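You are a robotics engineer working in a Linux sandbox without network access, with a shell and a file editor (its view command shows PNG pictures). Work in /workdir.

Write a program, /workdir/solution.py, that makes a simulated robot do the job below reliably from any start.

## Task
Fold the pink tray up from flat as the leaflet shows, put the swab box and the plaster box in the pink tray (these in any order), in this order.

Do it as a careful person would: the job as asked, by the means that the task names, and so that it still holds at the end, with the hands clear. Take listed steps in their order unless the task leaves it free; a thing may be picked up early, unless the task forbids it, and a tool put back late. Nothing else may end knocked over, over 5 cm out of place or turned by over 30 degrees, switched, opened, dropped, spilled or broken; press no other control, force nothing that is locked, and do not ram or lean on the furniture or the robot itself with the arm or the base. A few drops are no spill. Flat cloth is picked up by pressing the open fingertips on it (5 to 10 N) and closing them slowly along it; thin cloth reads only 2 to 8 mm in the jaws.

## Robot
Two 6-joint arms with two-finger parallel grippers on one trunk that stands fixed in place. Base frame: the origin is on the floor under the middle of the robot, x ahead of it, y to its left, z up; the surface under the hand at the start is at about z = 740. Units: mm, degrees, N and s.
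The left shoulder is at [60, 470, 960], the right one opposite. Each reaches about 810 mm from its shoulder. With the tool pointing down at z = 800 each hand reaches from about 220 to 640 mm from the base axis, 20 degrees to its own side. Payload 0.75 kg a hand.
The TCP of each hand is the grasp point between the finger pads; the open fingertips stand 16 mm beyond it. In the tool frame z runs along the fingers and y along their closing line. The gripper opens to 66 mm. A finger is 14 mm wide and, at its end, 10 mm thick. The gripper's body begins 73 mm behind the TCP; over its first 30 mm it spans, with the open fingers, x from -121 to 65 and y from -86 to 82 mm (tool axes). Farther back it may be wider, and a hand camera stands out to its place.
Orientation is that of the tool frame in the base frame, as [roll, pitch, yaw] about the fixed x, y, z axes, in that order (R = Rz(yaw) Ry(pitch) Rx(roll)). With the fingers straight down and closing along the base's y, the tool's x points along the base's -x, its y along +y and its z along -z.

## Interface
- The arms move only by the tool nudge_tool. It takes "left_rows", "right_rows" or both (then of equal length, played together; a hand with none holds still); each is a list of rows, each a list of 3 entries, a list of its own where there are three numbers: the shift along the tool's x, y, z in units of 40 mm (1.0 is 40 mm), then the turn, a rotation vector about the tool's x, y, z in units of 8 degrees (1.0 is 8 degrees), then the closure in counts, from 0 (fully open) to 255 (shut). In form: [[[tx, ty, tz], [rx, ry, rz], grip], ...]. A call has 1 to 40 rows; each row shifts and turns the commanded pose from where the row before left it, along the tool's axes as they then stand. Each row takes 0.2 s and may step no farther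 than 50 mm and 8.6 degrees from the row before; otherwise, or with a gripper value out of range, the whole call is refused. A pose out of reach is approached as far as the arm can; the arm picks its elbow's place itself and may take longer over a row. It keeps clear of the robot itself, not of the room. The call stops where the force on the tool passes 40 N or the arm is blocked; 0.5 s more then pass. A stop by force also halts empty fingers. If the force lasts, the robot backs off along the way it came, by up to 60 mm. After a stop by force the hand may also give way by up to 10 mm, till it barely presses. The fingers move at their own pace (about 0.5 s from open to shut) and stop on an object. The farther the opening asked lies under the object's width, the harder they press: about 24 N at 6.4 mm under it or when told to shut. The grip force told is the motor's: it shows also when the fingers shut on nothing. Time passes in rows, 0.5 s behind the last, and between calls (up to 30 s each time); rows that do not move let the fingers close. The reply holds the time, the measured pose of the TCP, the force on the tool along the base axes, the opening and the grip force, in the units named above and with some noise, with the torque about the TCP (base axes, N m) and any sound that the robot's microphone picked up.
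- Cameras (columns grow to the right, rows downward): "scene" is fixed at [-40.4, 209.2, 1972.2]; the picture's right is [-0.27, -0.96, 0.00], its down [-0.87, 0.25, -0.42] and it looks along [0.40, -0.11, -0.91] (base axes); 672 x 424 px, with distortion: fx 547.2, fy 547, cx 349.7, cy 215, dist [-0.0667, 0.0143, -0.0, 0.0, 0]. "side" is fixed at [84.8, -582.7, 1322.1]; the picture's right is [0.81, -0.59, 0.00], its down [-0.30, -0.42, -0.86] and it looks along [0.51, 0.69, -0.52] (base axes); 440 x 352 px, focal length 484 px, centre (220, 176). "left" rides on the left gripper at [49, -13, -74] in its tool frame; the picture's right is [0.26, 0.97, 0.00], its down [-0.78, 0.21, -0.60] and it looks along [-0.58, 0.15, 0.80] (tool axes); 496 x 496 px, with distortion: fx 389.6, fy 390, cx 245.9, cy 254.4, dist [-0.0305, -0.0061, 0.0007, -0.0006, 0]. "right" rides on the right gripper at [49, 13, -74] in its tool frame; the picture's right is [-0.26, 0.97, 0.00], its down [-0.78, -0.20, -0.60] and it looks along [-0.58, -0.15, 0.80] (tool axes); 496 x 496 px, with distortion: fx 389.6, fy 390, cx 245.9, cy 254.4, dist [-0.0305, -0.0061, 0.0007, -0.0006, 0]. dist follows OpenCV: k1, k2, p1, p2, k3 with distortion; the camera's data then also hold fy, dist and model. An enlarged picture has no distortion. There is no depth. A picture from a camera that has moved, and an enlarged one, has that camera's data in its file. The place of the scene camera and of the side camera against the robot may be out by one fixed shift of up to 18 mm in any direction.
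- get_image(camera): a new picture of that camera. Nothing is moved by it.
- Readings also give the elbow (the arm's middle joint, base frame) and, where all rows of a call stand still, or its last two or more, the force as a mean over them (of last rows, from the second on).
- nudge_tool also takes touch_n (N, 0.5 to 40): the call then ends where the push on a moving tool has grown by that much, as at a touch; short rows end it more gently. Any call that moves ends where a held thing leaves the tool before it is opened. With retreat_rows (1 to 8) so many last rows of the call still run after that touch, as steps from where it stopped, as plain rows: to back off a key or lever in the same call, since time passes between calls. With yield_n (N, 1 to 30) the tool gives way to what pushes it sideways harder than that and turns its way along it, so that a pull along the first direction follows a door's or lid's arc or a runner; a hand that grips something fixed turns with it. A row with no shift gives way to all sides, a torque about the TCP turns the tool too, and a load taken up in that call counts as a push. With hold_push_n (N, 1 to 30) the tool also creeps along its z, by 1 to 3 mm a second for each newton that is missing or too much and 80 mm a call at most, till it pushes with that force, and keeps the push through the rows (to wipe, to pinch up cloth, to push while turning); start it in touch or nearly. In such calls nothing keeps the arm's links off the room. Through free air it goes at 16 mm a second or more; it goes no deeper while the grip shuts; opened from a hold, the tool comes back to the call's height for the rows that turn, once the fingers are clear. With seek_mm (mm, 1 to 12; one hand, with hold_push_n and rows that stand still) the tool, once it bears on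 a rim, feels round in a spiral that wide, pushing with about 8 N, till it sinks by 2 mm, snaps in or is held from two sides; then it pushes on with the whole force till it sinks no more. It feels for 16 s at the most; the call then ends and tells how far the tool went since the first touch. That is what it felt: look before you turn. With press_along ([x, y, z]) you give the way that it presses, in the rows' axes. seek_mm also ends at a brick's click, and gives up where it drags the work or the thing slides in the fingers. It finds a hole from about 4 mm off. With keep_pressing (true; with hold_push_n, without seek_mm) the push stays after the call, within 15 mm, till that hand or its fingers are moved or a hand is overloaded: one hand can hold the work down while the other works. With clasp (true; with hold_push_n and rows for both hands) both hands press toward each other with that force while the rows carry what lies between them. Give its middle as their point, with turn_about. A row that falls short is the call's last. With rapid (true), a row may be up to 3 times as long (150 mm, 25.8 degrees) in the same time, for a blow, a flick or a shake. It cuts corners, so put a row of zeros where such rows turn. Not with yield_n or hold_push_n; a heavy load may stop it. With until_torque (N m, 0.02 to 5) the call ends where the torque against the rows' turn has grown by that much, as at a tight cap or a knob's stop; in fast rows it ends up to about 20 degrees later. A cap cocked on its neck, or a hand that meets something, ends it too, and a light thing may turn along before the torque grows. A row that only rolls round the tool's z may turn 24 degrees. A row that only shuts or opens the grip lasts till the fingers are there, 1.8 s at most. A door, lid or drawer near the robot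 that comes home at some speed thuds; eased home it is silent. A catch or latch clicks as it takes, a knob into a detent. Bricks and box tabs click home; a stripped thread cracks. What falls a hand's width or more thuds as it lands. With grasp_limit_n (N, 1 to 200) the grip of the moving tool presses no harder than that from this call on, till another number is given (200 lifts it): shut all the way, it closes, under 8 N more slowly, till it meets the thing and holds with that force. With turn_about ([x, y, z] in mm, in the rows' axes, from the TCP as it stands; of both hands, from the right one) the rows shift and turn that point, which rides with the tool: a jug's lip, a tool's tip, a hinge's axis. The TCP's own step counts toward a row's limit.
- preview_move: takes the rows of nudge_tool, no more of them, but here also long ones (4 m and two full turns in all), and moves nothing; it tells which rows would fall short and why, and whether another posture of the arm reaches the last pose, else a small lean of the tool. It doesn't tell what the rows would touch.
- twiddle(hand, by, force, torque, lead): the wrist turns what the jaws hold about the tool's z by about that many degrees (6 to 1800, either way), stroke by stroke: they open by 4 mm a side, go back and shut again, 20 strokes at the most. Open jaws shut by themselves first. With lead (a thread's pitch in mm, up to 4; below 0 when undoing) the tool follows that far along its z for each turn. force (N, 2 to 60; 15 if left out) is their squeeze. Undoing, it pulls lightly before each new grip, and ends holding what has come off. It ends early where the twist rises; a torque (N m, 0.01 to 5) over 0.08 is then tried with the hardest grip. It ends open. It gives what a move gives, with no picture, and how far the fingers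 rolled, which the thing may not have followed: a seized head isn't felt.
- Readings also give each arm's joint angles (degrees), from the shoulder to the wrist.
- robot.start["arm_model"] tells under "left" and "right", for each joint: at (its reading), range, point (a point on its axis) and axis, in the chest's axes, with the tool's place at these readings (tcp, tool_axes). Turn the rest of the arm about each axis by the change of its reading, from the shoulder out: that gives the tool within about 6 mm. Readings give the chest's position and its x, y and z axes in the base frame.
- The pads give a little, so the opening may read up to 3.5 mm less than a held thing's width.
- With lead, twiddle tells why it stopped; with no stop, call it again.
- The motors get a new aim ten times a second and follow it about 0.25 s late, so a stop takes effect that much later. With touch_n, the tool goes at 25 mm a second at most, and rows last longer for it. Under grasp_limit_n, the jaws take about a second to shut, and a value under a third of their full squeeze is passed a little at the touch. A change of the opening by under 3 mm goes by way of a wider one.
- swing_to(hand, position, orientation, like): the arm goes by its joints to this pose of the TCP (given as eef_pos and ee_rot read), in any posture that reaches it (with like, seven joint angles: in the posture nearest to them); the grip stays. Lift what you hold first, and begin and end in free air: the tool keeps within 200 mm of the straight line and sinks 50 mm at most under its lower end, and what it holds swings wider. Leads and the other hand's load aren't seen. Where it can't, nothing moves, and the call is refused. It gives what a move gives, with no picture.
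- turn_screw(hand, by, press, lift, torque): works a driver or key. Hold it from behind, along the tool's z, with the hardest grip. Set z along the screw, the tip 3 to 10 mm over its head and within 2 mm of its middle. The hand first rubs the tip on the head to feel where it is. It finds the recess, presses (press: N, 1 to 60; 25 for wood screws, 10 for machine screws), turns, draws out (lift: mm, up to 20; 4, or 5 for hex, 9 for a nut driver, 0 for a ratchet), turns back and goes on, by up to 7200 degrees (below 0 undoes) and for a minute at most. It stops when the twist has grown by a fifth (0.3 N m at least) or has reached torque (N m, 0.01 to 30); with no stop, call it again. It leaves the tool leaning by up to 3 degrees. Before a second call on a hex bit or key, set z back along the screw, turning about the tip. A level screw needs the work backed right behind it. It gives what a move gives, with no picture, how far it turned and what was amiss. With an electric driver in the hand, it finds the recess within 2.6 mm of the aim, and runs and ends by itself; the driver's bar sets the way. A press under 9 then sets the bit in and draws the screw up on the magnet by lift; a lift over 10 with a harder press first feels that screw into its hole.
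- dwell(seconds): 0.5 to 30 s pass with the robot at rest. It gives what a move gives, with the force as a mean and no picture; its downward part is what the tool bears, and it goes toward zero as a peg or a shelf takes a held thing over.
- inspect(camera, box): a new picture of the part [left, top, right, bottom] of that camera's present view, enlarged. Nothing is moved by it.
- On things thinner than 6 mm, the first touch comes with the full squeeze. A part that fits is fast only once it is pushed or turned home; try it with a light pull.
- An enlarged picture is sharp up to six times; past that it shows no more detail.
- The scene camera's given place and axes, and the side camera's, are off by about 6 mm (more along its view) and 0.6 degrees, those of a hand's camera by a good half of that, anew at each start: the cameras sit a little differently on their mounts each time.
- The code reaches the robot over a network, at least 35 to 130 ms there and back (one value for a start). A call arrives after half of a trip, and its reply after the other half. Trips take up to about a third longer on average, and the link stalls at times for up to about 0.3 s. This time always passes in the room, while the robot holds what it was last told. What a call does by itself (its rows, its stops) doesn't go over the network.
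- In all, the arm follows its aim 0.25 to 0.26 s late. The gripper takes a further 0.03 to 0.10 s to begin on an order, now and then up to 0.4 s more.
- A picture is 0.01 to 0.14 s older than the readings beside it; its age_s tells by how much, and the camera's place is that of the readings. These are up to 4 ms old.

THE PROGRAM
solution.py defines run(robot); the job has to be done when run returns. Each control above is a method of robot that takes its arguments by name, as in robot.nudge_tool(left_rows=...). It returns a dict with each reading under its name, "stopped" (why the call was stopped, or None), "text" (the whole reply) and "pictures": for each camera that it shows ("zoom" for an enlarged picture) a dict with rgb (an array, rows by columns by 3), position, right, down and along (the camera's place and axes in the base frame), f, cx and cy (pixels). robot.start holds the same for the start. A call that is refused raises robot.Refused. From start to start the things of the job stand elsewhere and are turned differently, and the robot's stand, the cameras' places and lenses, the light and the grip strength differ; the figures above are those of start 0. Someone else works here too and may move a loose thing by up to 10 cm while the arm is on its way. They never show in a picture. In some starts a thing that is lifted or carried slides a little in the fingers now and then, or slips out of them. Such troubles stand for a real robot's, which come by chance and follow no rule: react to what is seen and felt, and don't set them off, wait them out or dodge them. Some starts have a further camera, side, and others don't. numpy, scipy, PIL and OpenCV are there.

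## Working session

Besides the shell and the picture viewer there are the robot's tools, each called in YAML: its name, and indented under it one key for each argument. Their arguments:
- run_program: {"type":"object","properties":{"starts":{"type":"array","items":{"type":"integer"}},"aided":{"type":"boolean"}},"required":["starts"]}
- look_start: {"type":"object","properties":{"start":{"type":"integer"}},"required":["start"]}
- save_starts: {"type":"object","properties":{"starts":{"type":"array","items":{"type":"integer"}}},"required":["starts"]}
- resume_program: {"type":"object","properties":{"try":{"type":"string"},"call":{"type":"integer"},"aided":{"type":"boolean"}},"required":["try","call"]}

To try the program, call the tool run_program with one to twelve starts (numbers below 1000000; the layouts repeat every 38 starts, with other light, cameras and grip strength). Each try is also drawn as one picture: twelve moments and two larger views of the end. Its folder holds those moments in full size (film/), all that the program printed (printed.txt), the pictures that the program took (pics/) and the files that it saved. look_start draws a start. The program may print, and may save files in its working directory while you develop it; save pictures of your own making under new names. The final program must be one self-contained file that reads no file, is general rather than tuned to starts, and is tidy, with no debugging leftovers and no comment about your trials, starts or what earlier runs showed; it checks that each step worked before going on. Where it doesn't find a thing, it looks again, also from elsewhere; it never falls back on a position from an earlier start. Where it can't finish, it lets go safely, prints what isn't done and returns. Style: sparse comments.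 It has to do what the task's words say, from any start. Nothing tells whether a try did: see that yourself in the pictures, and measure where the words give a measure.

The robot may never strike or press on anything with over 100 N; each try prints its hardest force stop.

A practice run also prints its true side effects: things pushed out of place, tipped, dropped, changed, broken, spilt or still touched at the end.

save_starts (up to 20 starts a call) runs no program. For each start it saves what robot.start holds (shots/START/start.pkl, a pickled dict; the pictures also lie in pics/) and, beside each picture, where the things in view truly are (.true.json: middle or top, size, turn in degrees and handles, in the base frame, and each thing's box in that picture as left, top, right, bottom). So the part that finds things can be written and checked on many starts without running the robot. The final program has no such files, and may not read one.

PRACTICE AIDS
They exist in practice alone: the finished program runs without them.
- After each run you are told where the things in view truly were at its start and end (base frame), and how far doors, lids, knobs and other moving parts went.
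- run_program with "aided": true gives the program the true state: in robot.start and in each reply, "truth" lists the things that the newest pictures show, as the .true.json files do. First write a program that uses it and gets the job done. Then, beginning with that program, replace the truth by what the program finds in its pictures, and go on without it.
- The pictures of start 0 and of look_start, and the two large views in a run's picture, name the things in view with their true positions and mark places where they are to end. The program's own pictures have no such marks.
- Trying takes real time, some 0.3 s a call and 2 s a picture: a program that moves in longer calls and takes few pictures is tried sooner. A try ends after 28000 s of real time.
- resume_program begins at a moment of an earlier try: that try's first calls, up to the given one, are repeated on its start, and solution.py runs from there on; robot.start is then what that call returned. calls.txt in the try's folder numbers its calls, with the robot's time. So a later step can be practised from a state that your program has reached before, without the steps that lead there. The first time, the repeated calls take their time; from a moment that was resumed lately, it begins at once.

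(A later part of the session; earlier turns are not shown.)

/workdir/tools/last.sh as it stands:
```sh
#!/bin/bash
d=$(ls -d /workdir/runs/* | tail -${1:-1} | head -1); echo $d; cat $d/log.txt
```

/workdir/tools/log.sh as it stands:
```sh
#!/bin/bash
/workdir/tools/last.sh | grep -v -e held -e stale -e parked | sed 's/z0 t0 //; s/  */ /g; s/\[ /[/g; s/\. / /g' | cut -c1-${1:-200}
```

resume_program:
  try: "023_start0"
  call: 39
  aided: true

```text
start 0: the program ran to its end; ended at 593 s after 177 calls; force stops 0; side effects: none; picture: runs/045_start0/film.png
truly, at the start (base frame, mm): pink tray middle [391.0, 92.0, 741.0], turned -112.0 degrees; swab box middle [544.0, 10.0, 758.0], turned 144.0 degrees; pink tray inside top [394.0, 90.0, 742.0], turned -112.0 degrees; plaster box middle [542.0, -135.0, 758.0], turned -24.0 degrees; sale burst middle [479.0, 375.0, 812.0], turned -90.0 degrees; pink tray left inner wall middle [454.0, 245.0, 741.0], turned to 0.0 degrees (shut 90.0, open 0.0); pink tray left wall top middle [444.0, 221.0, 741.0], turned to 0.0 degrees (shut 90.0, open 0.0); pink tray left outer wall middle [434.0, 197.0, 741.0], turned to 0.0 degrees (shut 90.0, open 0.0); pink tray left front ear middle [358.0, 230.0, 741.0], turned to 0.0 degrees (shut 90.0, open 0.0); pink tray left back ear middle [511.0, 166.0, 741.0], turned to 0.0 degrees (shut 90.0, open 0.0); figure two tile middle [286.0, 403.0, 776.0], turned -90.0 degrees; pink tray front wall middle [312.0, 124.0, 741.0], turned to 0.0 degrees (shut 90.0, open 0.0); pink tray right inner wall middle [327.0, -62.0, 741.0], turned to 0.0 degrees (shut 90.0, open 0.0); pink tray back wall middle [469.0, 59.0, 741.0], turned to -0.0 degrees (shut 90.0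, open 0.0); pink tray right wall top middle [337.0, -38.0, 741.0], turned to 0.0 degrees (shut 90.0, open 0.0); pink tray right outer wall middle [347.0, -14.0, 741.0], turned to 0.0 degrees (shut 90.0, open 0.0)
truly, at the end (base frame, mm): pink tray middle [373.0, -36.0, 741.0], turned -86.0 degrees; swab box middle [544.0, 10.0, 758.0], turned 144.0 degrees; pink tray inside top [377.0, -36.0, 742.0], turned -86.0 degrees; plaster box middle [542.0, -135.0, 758.0], turned -24.0 degrees; figure two tile middle [286.0, 403.0, 776.0], turned -90.0 degrees; black travel pack middle [427.0, -370.0, 776.0], turned 94.0 degrees; yellow lane ticket middle [287.0, -452.0, 766.0], turned -90.0 degrees; sale burst middle [479.0, 375.0, 812.0], turned -90.0 degrees; figure seven tile middle [286.0, 470.0, 776.0], turned -90.0 degrees; pink tray right wall top middle [383.0, -172.0, 747.0], turned to 116.9 degrees (shut 90.0, open 0.0); pink tray right front ear middle [337.0, -128.0, 770.0], turned to 89.5 degrees (shut 90.0, open 0.0); pink tray right inner wall middle [381.0, -148.0, 749.0], turned to 59.4 degrees (shut 90.0, open 0.0); pink tray right outer wall middle [381.0, -150.0, 743.0], turned to 5.2 degrees (shut 90.0, open 0.0); yellow travel pack middle [422.0, -485.0, 776.0], turned -85.0 degrees; black lane ticket middle [287.0, -527.0, 766.0], turned -90.0 degrees; pink tray right back ear middle [422.0, -122.0, 770.0], turned to 89.4 degrees (shut 90.0, open 0.0)
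truly, parts that move: pink tray left inner wall turns from 90 (shut) to 0 (open) degrees: 0 at the start, -0.2 to 24.2 on the way, 21.5 at the end; pink tray left wall top turns from 90 (shut) to 0 (open) degrees: 0 at the start, 0 to 159.2 on the way, 156.4 at the end; pink tray left outer wall turns from 90 (shut) to 0 (open) degrees: 0 at the start, -0.1 to 28.7 on the way, 5.5 at the end; pink tray left front ear turns from 90 (shut) to 0 (open) degrees: 0 at the start, -24.3 to 163.7 on the way, 87.4 at the end; pink tray left back ear turns from 90 (shut) to 0 (open) degrees: 0 at the start, -10.8 to 161.7 on the way, 85.7 at the end; pink tray front wall turns from 90 (shut) to 0 (open) degrees: 0 at the start, 0 to 149.7 on the way, 71.7 at the end; pink tray right inner wall turns from 90 (shut) to 0 (open) degrees: 0 at the start, 0 to 82 on the way, 59.4 at the end; pink tray back wall turns from 90 (shut) to 0 (open) degrees: -0 at the start, -0 to 143.8 on the way, 71.6 at the end
```

```bash
cd /workdir && tools/log.sh 150 | sed '/SIDES/,$d' | grep -e free -e TROUBLE -e CUT | sed 's/tip.*F\[[^]]*\]//' | head -20; tools/last.sh | sed -n '/SIDES/,$p' | grep -v -e 'down: ' -e preload -e lift -e held: -e holder -e stale -e parked | sed 's/z0 t0 //; s/  */ /g; s/\[[-0-9. ]*\] |/|/; s/\. / /g' | cut -c1-170 | head -60
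```

```text
28 free: r  [379 -33 -88.5] | FW=41 RWT=1
37 free: r  [380 -34 -88.2] | FW=77 LFE=-13 RFE=-13 RWT=1
47 free: r  [379 -35 -88.5] | BW=42 FW=77 LFE=-13 RFE=-13 RWT=1
56 free: r  [381 -36 -89.2] | BW=75 FW=77 LBE=-2 LFE=-13 RBE=-2 RFE=-13 RWT=1
65 free: r  [382 -35 -89.] | BW=58 FW=77 LBE=-2 LFE=-13 RBE=85 RFE=-13
74 free: r  [382 -35 -89.] | BW=58 FW=74 LBE=-2 LFE=-12 RBE=85 RFE=88
83 free: l  [382 -33 -89.] | BW=61 FW=79 LBE=85 LFE=-12 RBE=85 RFE=94
92 free: l  [383 -32 -89.] | BW=61 FW=68 LBE=85 LFE=87 RBE=81 RFE=88
SIDES
96 straight: r tip[47.7 68.9 29.6] err[ 2.8 6.5 -4 ] F[ 3.4 -10.4 2 ] | BW=92 FW=68 LBE=85 LFE=87 RBE=81 RFE=88
97 free: r tip[49 92.8 69.3] err[ 4 1.4 -5.7] F[-0.1 1.1 1.1] | BW=76 FW=68 LBE=85 LFE=87 RBE=81 RFE=88
98 straight: r tip[ 44.8 -66.9 30.8] err[-0.2 -4.3 -2.7] F[-2.7 6.6 -0.9] | BW=76 FW=92 LBE=85 LFE=87 RBE=81 RFE=88
99 free: r tip[ 44.4 -91.7 74.4] err[-0.6 -0.2 -0.6] F[-0.4 0.7 2.4] | BW=76 FW=78 LBE=85 LFE=87 RBE=81 RFE=88
109 free: r tip[186.5 -0.5 82.1] err[ 1.3 -0.4 -2.9] F[-0.7 0.9 1.9] | BW=75 FW=78 LBE=84 LFE=87 RBE=81 RFE=88 RIW=8 ROW=5 RWT=12
114 raised: r tip[175.8 -0.7 67.4] err[ 1.5 -0.7 -2.5] F[-3.8 2.1 -1.4] | BW=75 FW=78 LBE=84 LFE=86 RBE=81 RFE=88 RIW=25 ROW=29 RWT=45
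115 roll [26 85.] w65.9: r tip[159.7 1.2 58.2] err[ 0.6 1.2 -1.3] F[ 0.7 -1.9 0.3] | BW=75 FW=78 LBE=84 LFE=86 RBE=81 RFE=88 RIW=24 ROW=30 RWT=69
116 roll [ 15 128.] w65.8: r tip[143.3 1.2 32.4] err[ 0.9 1.2 -0.6] F[-4.3 2.5 -1.4] | BW=76 FW=78 LBE=84 LFE=86 RBE=100 RFE=101 RIW=22 ROW=26 RWT=112
117 roll [ 24 106.] w66.0: r tip[148.7 0.6 45.6] err[ 1.9 0.6 -1.1] F[ 1.7 -2.8 1.9] | BW=75 FW=78 LBE=84 LFE=86 RBE=85 RFE=88 RIW=18 ROW=22 RWT=99
118 roll [45 96.] w66.1: r tip[133.6 0 53.1] err[ 2.4 0.1 -2.1] F[-3.2 2.6 -0.5] | BW=75 FW=78 LBE=84 LFE=86 RBE=85 RFE=88 RIW=10 ROW=12 RWT=56
119 roll [68 92.] w66.1: r tip[110.2 -1.8 50.7] err[ 2 -1.8 -2.7] F[-3.6 2.6 -0.6] | BW=75 FW=78 LBE=84 LFE=86 RBE=85 RFE=88 RIW=12 ROW=12 RWT=67
120 roll [ 80 103.] w56.2: r tip[92.3 -0.4 42.8] err[ 1.1 -0.4 -0.9] F[-4.3 3.3 -1.2] | BW=75 FW=78 LBE=84 LFE=86 RBE=85 RFE=88 RIW=17 ROW=16 RWT=103
121 roll [ 82 118.] w41.0: r tip[87.4 -0.4 35.5] err[ 3.4 -0.3 -1.3] F[-4.9 2.9 -1.3] | BW=75 FW=78 LBE=84 LFE=86 RBE=96 RFE=96 RIW=19 ROW=19 RWT=121
122 roll [ 84 133.] w31.1: r tip[84.4 -0.7 28.5] err[ 3 -0.7 -1.4] F[-4.4 2.3 -1.3] | BW=75 FW=78 LBE=84 LFE=86 RBE=98 RFE=99 RIW=19 ROW=15 RWT=132
123 roll [ 86 146.] w24.5: r tip[84.6 -0.6 22.7] err[ 2.4 -0.6 -2.1] F[-3.3 2.3 -0.7] | BW=75 FW=77 LBE=84 LFE=86 RBE=99 RFE=100 RIW=19 ROW=11 RWT=140
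125 roll [ 88 158.] w17.8: r tip[84.6 0.1 20 ] err[ 1.1 0.1 -1.2] F[-2.4 3.4 -2.2] | BW=75 FW=77 LBE=84 LFE=86 RBE=97 RFE=97 RIW=18 ROW=7 RWT=143
126 roll [ 89 170.] w12.4: r tip[86 0.1 18.4] err[-0.2 0.2 -0.7] F[-1.1 1.3 -2.8] | BW=75 FW=77 LBE=84 LFE=86 RBE=92 RFE=92 RIW=18 RWT=144
127 roll [ 90 180.] w9.5: r tip[85.9 0 19.5] err[-2.7 0 1.2] F[-1.9 2.1 -4.4] | BW=74 FW=77 LBE=84 LFE=86 RBE=91 RFE=91 RIW=23 RWT=139
128 light w9.4: r tip[85.8 0 19.6] err[-2.8 0.1 1.3] F[-1.3 1.6 -5.5] | BW=74 FW=77 LBE=84 LFE=86 RBE=91 RFE=91 RIW=23 RWT=139
130 down w9.6: r tip[86.4 -0.2 18.7] err[-2.3 -0.1 3.3] F[-0.3 2.4 -9.9] | BW=74 FW=77 LBE=84 LFE=86 RBE=92 RFE=91 RIW=23 RWT=139
131 down w10.1: r tip[85.5 -0.6 17.3] err[-3.2 -0.5 5 ] F[ 2.3 -0.6 -17.5] | BW=74 FW=78 LBE=84 LFE=86 RBE=93 RFE=93 RIW=23 RWT=141
132 firm w8.2: r tip[87.3 -0.3 13.5] err[-1.5 -0.2 1.1] F[ 2.3 -2.2 -11.4] | BW=74 FW=83 LBE=84 LFE=86 RBE=90 RFE=90 RIW=66 RWT=106
133 down w4.9: r tip[90.3 -2.4 5.4] err[ 1.5 -2.2 -3.9] F[ 3.4 -3 -14.6] | BW=74 FW=90 LBE=84 LFE=86 RBE=85 RFE=90 RIW=82 RWT=101
134 eased w4.9: r tip[90.3 -2.2 5.5] err[-0 0.2 0.1] F[ 0.1 -0.5 -14.3] | BW=74 FW=90 LBE=84 LFE=86 RBE=85 RFE=90 RIW=82 RWT=101
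135 open w10.1: r tip[89.1 -1.1 5.7] err[-1.3 1.3 0.2] F[ 1.2 -1.3 -11.3] | BW=74 FW=78 LBE=84 LFE=86 RBE=85 RFE=88 RIW=80 RWT=104
136 wide w66.1: r tip[84.2 -1.6 6.1] err[1.8 0.9 0.7] F[-4.7 3.7 -2 ] | BW=74 FW=78 LBE=84 LFE=86 RBE=85 RFE=89 RIW=65 ROW=1 RWT=117
137 free: r tip[83.7 -3.9 82.4] err[ 1.2 -1.5 -2.6] F[-0.5 0.4 1.5] | BW=74 FW=74 LBE=84 LFE=86 RBE=89 RFE=90 RIW=61 ROW=5 RWT=116
147 free: l tip[-186.9 -1.7 79.4] err[-1.8 -1.7 -5.6] F[ 1.5 -0.5 2.5] | BW=73 FW=73 LBE=84 LFE=86 LOW=3 LWT=16 RBE=89 RFE=90 RIW=61 ROW=5 RWT=116
152 raised: l tip[-176.5 -0.6 66.2] err[-2.3 -0.6 -3.5] F[ 5.1 3.5 -0.7] | BW=73 FW=73 LBE=84 LFE=86 LIW=12 LOW=29 LWT=50 RBE=89 RFE=90 RIW=61 ROW=5 RWT=116
153 roll [26 85.] w66.2: l tip[-160 -0.3 55.5] err[-1 -0.3 -4 ] F[-3.5 -3.6 0.8] | BW=73 FW=73 LBE=84 LFE=86 LIW=12 LOW=26 LWT=79 RBE=89 RFE=90 RIW=61 ROW=5 RWT=116
154 roll [ 8 142.] w66.2: l tip[-140.6 1.7 22.2] err[-0.4 1.6 -1 ] F[ 5.1 2.3 -2.2] | BW=73 FW=73 LBE=98 LFE=98 LIW=10 LOW=17 LWT=135 RBE=89 RFE=90 RIW=61 ROW=5 RWT=116
155 roll [ 24 120.] w66.1: l tip[-142 0.5 36.7] err[-2.6 0.5 -2.7] F[1.1 0.2 1.6] | BW=73 FW=73 LBE=86 LFE=87 LIW=6 LOW=17 LWT=121 RBE=89 RFE=90 RIW=61 ROW=5 RWT=116
156 roll [ 45 106.] w66.2: l tip[-128.4 0.3 46.8] err[-1.9 0.3 -2 ] F[ 5.3 2 -0.5] | BW=73 FW=73 LBE=85 LFE=87 LOW=11 LWT=69 RBE=89 RFE=90 RIW=61 ROW=5 RWT=116
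157 roll [ 68 102.] w66.2: l tip[-108.7 -0.1 44.9] err[-2.8 -0.1 -1.3] F[ 5.7 2.7 -1 ] | BW=73 FW=73 LBE=85 LFE=87 LIW=1 LOW=10 LWT=73 RBE=89 RFE=90 RIW=61 ROW=5 RWT=116
158 roll [ 80 103.] w56.0: l tip[-95.4 0.6 41.5] err[-4.2 0.5 -2.2] F[ 5.6 1.9 -1.5] | BW=73 FW=73 LBE=85 LFE=87 LIW=4 LOW=13 LWT=104 RBE=89 RFE=90 RIW=61 ROW=5 RWT=116
159 roll [ 82 118.] w41.0: l tip[-88.1 0.8 34 ] err[-4.1 0.8 -2.8] F[ 5.7 3.1 -1 ] | BW=73 FW=73 LBE=91 LFE=91 LIW=6 LOW=18 LWT=130 RBE=89 RFE=90 RIW=61 ROW=5 RWT=116
160 roll [ 84 133.] w31.1: l tip[-84.3 0.5 28 ] err[-3 0.5 -1.9] F[ 5.9 2.9 -1 ] | BW=73 FW=73 LBE=96 LFE=97 LIW=7 LOW=14 LWT=141 RBE=89 RFE=90 RIW=61 ROW=5 RWT=116
161 roll [ 86 146.] w24.3: l tip[-84 0.3 22.6] err[-2 0.3 -2.1] F[ 6.3 3.3 -1.4] | BW=73 FW=73 LBE=98 LFE=98 LIW=8 LOW=10 LWT=149 RBE=89 RFE=90 RIW=61 ROW=5 RWT=116
163 roll [ 88 158.] w17.9: l tip[-84.7 -0.9 18.7] err[-1.3 -0.9 -2.5] F[ 2.8 1 -1.5] | BW=73 FW=73 LBE=94 LFE=94 LIW=6 LOW=4 LWT=152 RBE=89 RFE=90 RIW=60
164 roll [ 89 170.] w11.7: l tip[-86.5 0.3 17.7] err[-0.3 0.3 -1.4] F[ 3.1 2.2 -1.5] [378 -71 -86.2] z2 t2 | BW=73 FW=73 LBE=92 LFE=92 LIW=6 LOW=2 LWT=153 RBE=89 RFE=90 R
165 roll [ 90 180.] w10.5: l tip[-87.5 -0.5 18.3] err[ 1 -0.5 -0.1] F[ 2.3 1.6 -3 ] [378 -70 -85.9] z2 t1 | BW=73 FW=73 LBE=91 LFE=91 LIW=5 LOW=1 LWT=152 RBE=89 RFE=90 RI
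166 light w10.4: l tip[-88.1 -0.6 18.4] err[ 0.4 -0.6 0 ] F[ 4.7 3 -1.4] [377 -70 -86.1] z2 t1 | BW=73 FW=73 LBE=91 LFE=91 LIW=5 LOW=1 LWT=152 RBE=89 RFE=90 RIW=60
168 down w10.6: l tip[-88.9 -1.4 13.2] err[-0.5 -1.4 -2.2] F[-2.3 -1.9 -5.1] [376 -67 -86.1] z2 t1 | BW=72 FW=73 LBE=97 LFE=97 LIW=6 LOW=1 LWT=159 RBE=89 RFE=90 RIW=60
169 down w8.5: l tip[-89.3 -2.2 8.9] err[-0.9 -2.2 -3.5] F[ -0.7 -0.3 -10.7] | BW=75 FW=73 LBE=101 LFE=101 LIW=16 LWT=157 RBE=89 RFE=89 RIW=60
170 firm w4.5: l tip[-89.2 -2.4 6.4] err[-0.8 -2.4 -6 ] F[-2.7 -1 -7.4] | BW=78 FW=72 LBE=104 LFE=103 LIW=22 LWT=156 RBE=90 RFE=89 RIW=60
171 down w4.5: l tip[-89.2 -2.5 5.3] err[-0.9 -2.5 -4.1] F[ -1.4 -0.1 -14.9] | BW=79 FW=73 LBE=104 LFE=103 LIW=24 LWT=156 RBE=90 RFE=89 RIW=60
172 eased w4.8: l tip[-88.9 -2.5 5.1] err[ 0.3 0 -0.2] F[ -0.8 -0.5 -13.4] | BW=79 FW=73 LBE=104 LFE=103 LIW=24 LWT=156 RBE=90 RFE=89 RIW=60
173 open w9.6: l tip[-88 -2.4 4.9] err[ 1.1 0.1 -0.4] F[ -3.7 -3.5 -10.3] | BW=80 FW=73 LBE=109 LFE=107 LIW=24 LWT=156 RBE=90 RFE=89 RIW=60 ROW=5
174 wide w65.5: l tip[-84 -3.2 5.7] err[-2.9 -0.8 0.4] F[ 7.2 3.8 -2.6] | BW=73 FW=73 LBE=85 LFE=87 LIW=23 LOW=2 LWT=156 RBE=90 RFE=90 RIW=60 ROW=5 RWT=117
175 free: l tip[-84.9 -4.2 78.4] err[-3.9 -1.7 -6.7] F[0.7 0.1 1.9] | BW=72 FW=72 LBE=86 LFE=87 LIW=22 LOW=6 LWT=156 RBE=89 RFE=90 RIW=59 ROW=5
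```

```bash
cd /workdir; ls; wc -l *.py tools/*
```

```text
__pycache__
cal.py
core.py
dev.py
job.py
lib0.py
mot.py
pics
runs
shots
solution.py
start0
state
tools
view
vis0.py
   28 cal.py
  240 core.py
   47 dev.py
  155 job.py
   73 lib0.py
   89 mot.py
   33 solution.py
   65 vis0.py
   20 tools/cal1.py
   43 tools/cal2.py
   16 tools/cam.py
   40 tools/dry.py
   17 tools/etau.py
    2 tools/last.sh
    2 tools/log.sh
   13 tools/mont.py
   10 tools/starts.py
    9 tools/stiff.py
   14 tools/tru.py
  916 total
```

```bash
cd /workdir; cat core.py; cat solution.py
```

```text
import cv2
import numpy as np
from scipy import ndimage
from scipy.spatial.transform import Rotation

TABLE = 740.
X, Y, Z = np.eye(3)
TIP = np.array([0, 0, 16.])


class Trouble(Exception):
    """The job cannot go on."""


def turn(degrees):
    return Rotation.from_rotvec(np.radians(degrees)).as_matrix()


def turn_of(matrix):
    return np.degrees(Rotation.from_matrix(matrix).as_rotvec())


def sin(degrees):
    return np.sin(np.radians(degrees))


def cos(degrees):
    return np.cos(np.radians(degrees))


def about_y(a):
    return np.array([[cos(a), 0, sin(a)], [0, 1, 0], [-sin(a), 0, cos(a)]])


def about_z(a):
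    return np.array([[cos(a), -sin(a), 0], [sin(a), cos(a), 0], [0, 0, 1]])


class Frame:
    """A place on the table: x, y and yaw."""

    def __init__(self, x, y, yaw):
        self.pose = np.array([x, y, yaw], float)
        self.origin = np.array([x, y, TABLE])
        self.axes = about_z(yaw)

    def __call__(self, *point):
        return self.origin + self.axes @ np.array(point, float)

    def local(self, points):
        return (points - self.origin) @ self.axes

    def tool(self, heading, lean_u=0, lean_v=0):
        """Fingers down, camera side toward heading, wrist leaning by so many degrees."""
        return self.axes @ turn([-lean_v, lean_u, 0]) @ about_z(heading) @ np.diag([1., -1, -1])


# ---------------------------------------------------------------- arms

UPPER_ARM, FOREARM, HAND = np.array([59.5, 0, 300]), 300., 199.8
LOWEST = np.array([-170, -100, 16, -150, 6, -171])
HIGHEST = np.array([170, 67, 172, 150, 122, 171])
GIVE = np.array([.34, .16, .16, .9, .29, 1.8])
PLAY = np.array([.08, .85, .2, .2, .25, .2])
DRAG = np.array([.07, .16, .2, .08, .12, .05])


def chain(q):
    """Joint places and axes, TCP and tool axes, all from the shoulder."""
    waist = about_z(q[0])
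    upper = waist @ about_y(q[1])
    fore = upper @ about_y(q[2])
    rolled = fore @ about_z(q[3])
    tool = rolled @ about_y(q[4]) @ about_z(q[5])
    elbow = upper @ UPPER_ARM
    wrist = elbow + FOREARM * fore[:, 2]
    places = np.array([0 * Z, 0 * Z, elbow, elbow, wrist, wrist])
    axes = np.array([Z, waist[:, 1], waist[:, 1], fore[:, 2], rolled[:, 1], tool[:, 2]])
    return places, axes, wrist + HAND * tool[:, 2], tool


def joints_for(tcp, tool):
    wrist = tcp - HAND * tool[:, 2]
    upper = np.linalg.norm(UPPER_ARM)
    bend = (wrist @ wrist - upper ** 2 - FOREARM ** 2) / (2 * upper * FOREARM)
    bend = np.degrees(np.arccos(np.clip(bend, -1, 1)))
    waist, slope, inner, crank = np.degrees(np.arctan2(
        [wrist[1], np.hypot(*wrist[:2]), FOREARM * sin(bend), UPPER_ARM[0]],
        [wrist[0], wrist[2], upper + FOREARM * cos(bend), UPPER_ARM[2]]))
    m = (about_z(waist) @ about_y(slope - inner + bend)).T @ tool
    hand = np.arctan2([m[1, 2], np.hypot(m[0, 2], m[1, 2]), m[2, 1]], [m[0, 2], m[2, 2], -m[2, 0]])
    return np.r_[waist, slope - inner - crank, bend + crank, np.degrees(hand)]


def torques(q, force, torque=np.zeros(3)):
    places, axes, tcp, _ = chain(q)
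    return np.cross(axes, tcp - places) @ force / 1000 + axes @ torque


def weight_torques(q):
    places, axes, _, tool = chain(q)
    masses = ((8, places[2] / 2, 1), (7.5, (places[2] + places[4]) / 2, 2), (10, places[4] + 110 * tool[:, 2], 4))
    arms = sum(n * (np.arange(6) <= last)[:, None] * (middle - places) for n, middle, last in masses)
    return (axes * np.cross(arms, -Z)).sum(1) / 1000


class Arm:
    """Plans in true coordinates and offsets joint errors, play and softness in its commands."""

    def __init__(self, name, reply):
        self.name = name
        self.side = -1 if name == 'left' else 1
        self.shoulder = np.array(reply['chest position']) + [60, -470 * self.side, 0]
        self.errors = np.zeros(22)
        self.play, self.slack, self.plan = PLAY.copy(), np.zeros(6), []
        self.read(reply)
        self.command = self.sent = self.aim = self.q
        self.bend = np.zeros(6)
        self.opening, self.push = self.told = self.width, np.zeros(3)

    def read(self, reply):
        get = lambda key: np.array(reply[f'{self.name}_{key}'], float)
        self.read_pose = get('eef_pos'), Rotation.from_euler('xyz', get('ee_rot'), degrees=True).as_matrix()
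        self.q = joints_for(self.read_pose[0] - self.shoulder, self.read_pose[1])
        self.force, self.torque, self.width = get('contact_force'), get('ft_torque'), float(get('width'))

    def pose(self, q=None, errors=None):
        q = self.q if q is None else q
        e = self.errors if errors is None else errors
        tcp, tool = chain(q + e[:6] + e[6:12] * weight_torques(q))[2:]
        return self.shoulder + e[12:15] + tcp, tool

    def point(self, at=TIP, q=None):
        tcp, tool = self.pose(q)
        return tcp + tool @ at

    def solve(self, point, tool, at=TIP, give=18):
        """Joint angles; where the arm is too short the wrist leans up to give degrees toward the shoulder."""
        e = self.errors
        axis = np.cross(point - self.shoulder, Z)
        for lean in np.arange(0, give + .1, .25):
            leaning = turn(lean * axis / np.linalg.norm(axis)) @ tool
            q = joints_for(point - leaning @ at - self.shoulder - e[12:15], leaning)
            q = q - e[:6] - e[6:12] * weight_torques(q)
            if q[1] < HIGHEST[1] - 2 and q[2] > LOWEST[2] + 5:
                break
        return q

    def reaches(self, q, margin=0):
        return bool((q > LOWEST + margin).all() and (q < HIGHEST - margin).all())

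    def add(self, q, opening=None, push=None):
        if not self.reaches(q):
            raise Trouble(f'the {self.name} hand cannot reach its work {q.round()}')
        self.aim = q
        self.opening = self.opening if opening is None else opening
        self.push = self.push if push is None else np.array(push, float)
        self.plan.append((q, self.opening, self.push))

    def line(self, point=None, tool=None, at=TIP, opening=None, push=None, step=20, rows=1):
        start, before, opened, pushed = self.point(at, self.aim), self.pose(self.aim)[1], self.opening, self.push
        shift = 0 * start if point is None else point - start
        spin = 0 * start if tool is None else turn_of(before.T @ tool)
        more = 0 * start if push is None else push - pushed
        rows = int(np.ceil(max(rows, np.linalg.norm(shift) / step, np.linalg.norm(spin) / 5, np.linalg.norm(more) / 4)))
        for k in np.arange(1, rows + 1) / rows:
            self.add(self.solve(start + k * shift, before @ turn(k * spin), at),
                     None if opening is None else opened + k * (opening - opened), pushed + k * more)

    def swing(self, point, tool, at=TIP, opening=None):
        start, end = self.aim, self.solve(point, tool, at)
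        change = np.abs(end - start)
        rows = int(np.ceil(max(1, np.linalg.norm(point - self.point(at, start)) / 28, change[:3].max() / 4, change.max() / 6)))
        for k in np.arange(1, rows + 1) / rows:
            self.add(start + k * (end - start), opening, (0, 0, 0))

    def wait(self, rows):
        for _ in range(rows):
            self.add(self.aim)

    def row(self, q, opening, push):
        bend = GIVE * torques(q, push)
        loading = (bend - self.bend) * (np.abs(bend) > np.abs(self.bend))
        self.slack = np.clip(self.slack + (q - self.sent + loading) / (.3 if push.any() else .12), -1, 1)
        self.sent, self.bend, self.told = q, bend, (opening, push)
        command = q + bend + (self.play + DRAG) * self.slack
        place, axes = chain(self.command)[2:]
        while True:
            tcp, tool = chain(command)[2:]
            shift, spin = (tcp - place) @ axes / 40, turn_of(axes.T @ tool) / 8
            if np.linalg.norm(shift) < 1.2 and np.linalg.norm(spin) < 1.05:
                break
            command = command + .1 * (self.command - command)
        self.command = command
        return [shift.tolist(), spin.tolist(), int(np.clip(round(255 * (1 - opening / 66)), 0, 255))]

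    def forget(self):
        """Drops what is planned but not yet sent."""
        self.plan = []
        self.aim, self.opening, self.push = self.sent, *self.told

    def learn(self, cut_short):
        if cut_short:
            self.command = self.sent = self.q
            self.slack, self.bend, self.told = np.zeros(6), np.zeros(6), (self.told[0], np.zeros(3))
            self.forget()
        if cut_short or self.push.any():
            return
        bent = GIVE * torques(self.q, self.force, self.torque)
        miss = (self.q - bent - self.command + self.play * self.slack) / (1 + (bent / .4) ** 2)
        self.command = self.command + .3 * miss
        self.play = np.clip(self.play - .1 * miss * self.slack, 0, 1.5)


class Body:
    def __init__(self, robot):
        self.robot = robot
        self.left, self.right = self.arms = Arm('left', robot.start), Arm('right', robot.start)

    def take(self, reply):
        self.reply = reply
        for arm in self.arms:
            arm.read(reply)
        return reply

    def move(self, **options):
        """Plays both arms' plans together."""
        busy = [arm for arm in self.arms if arm.plan]
        length = max((len(arm.plan) for arm in busy), default=0)
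        plans = {arm: arm.plan + arm.plan[-1:] * (length - len(arm.plan)) for arm in busy}
        for arm in busy:
            arm.plan = []
        for first in range(0, length, 40):
            rows = {f'{arm.name}_rows': [arm.row(*step) for step in plans[arm][first:first + 40]] for arm in busy}
            reply = self.take(self.robot.nudge_tool(**rows, **options))
            cut_short = reply['stopped'] or ('out of reach' in reply['text'] and 'out of reach')
            for arm in self.arms if reply['stopped'] else busy:
                arm.learn(cut_short)
            if cut_short:
                raise Trouble(f'a move was cut short ({cut_short})')
import sys; sys.path.insert(0,'/workdir')
import dev
from job import *
def run(robot):
    robot=dev.begin(robot); J=Job(robot); J.pic0=dev.load('023_start0_cal',robot,J.body)['pic0']; L,R=J.arms
    J.tray=Frame(345,0,-97); angle=lambda n:robot.seen.get(n,0)
    try:
        J.look(); J.track(); J.attempt(J.drag,Frame(379,-42,-88))
        for k,n in((-1,'front wall'),(1,'back wall')):
            over=163; a=0
            for i in range(6):
                if dev.DRY: a=(0,40,88)[i]
                if a>71: break
                if a>55: over+=6
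                J.attempt(J.wall_stroke,k,R,a,over,i); a=angle(n)
            if a<=71: raise Trouble('wall')
        print('EARS')
        for arm in R,L:
          for k,n in((1,'back'),(-1,'front')):
            over=168; a=-5
            for i in range(3):
                if dev.DRY: a=(0,88)[i]
                if a>80: break
                if a>50: over+=90-a
                J.attempt(J.ear_stroke,k,arm,a,over); a=angle(f'{arm.name} {n} ear')
            if a<=80: raise Trouble('ear')
        print('SIDES'); J.attempt(J.straighten,R)
        for arm,h in (R,128),(L,142):
            A=np.zeros(3)
            for i in range(3):
                J.attempt(J.side_stroke,arm,A,h); done=A@[98,51,46]/57.3>15; A=np.array([angle(arm.name+n) for n in(' outer wall',' wall top',' inner wall')]) if not dev.DRY else np.array([5,22,1.])
                if done: break
    except Trouble as e: print('TROUBLE',e)
```

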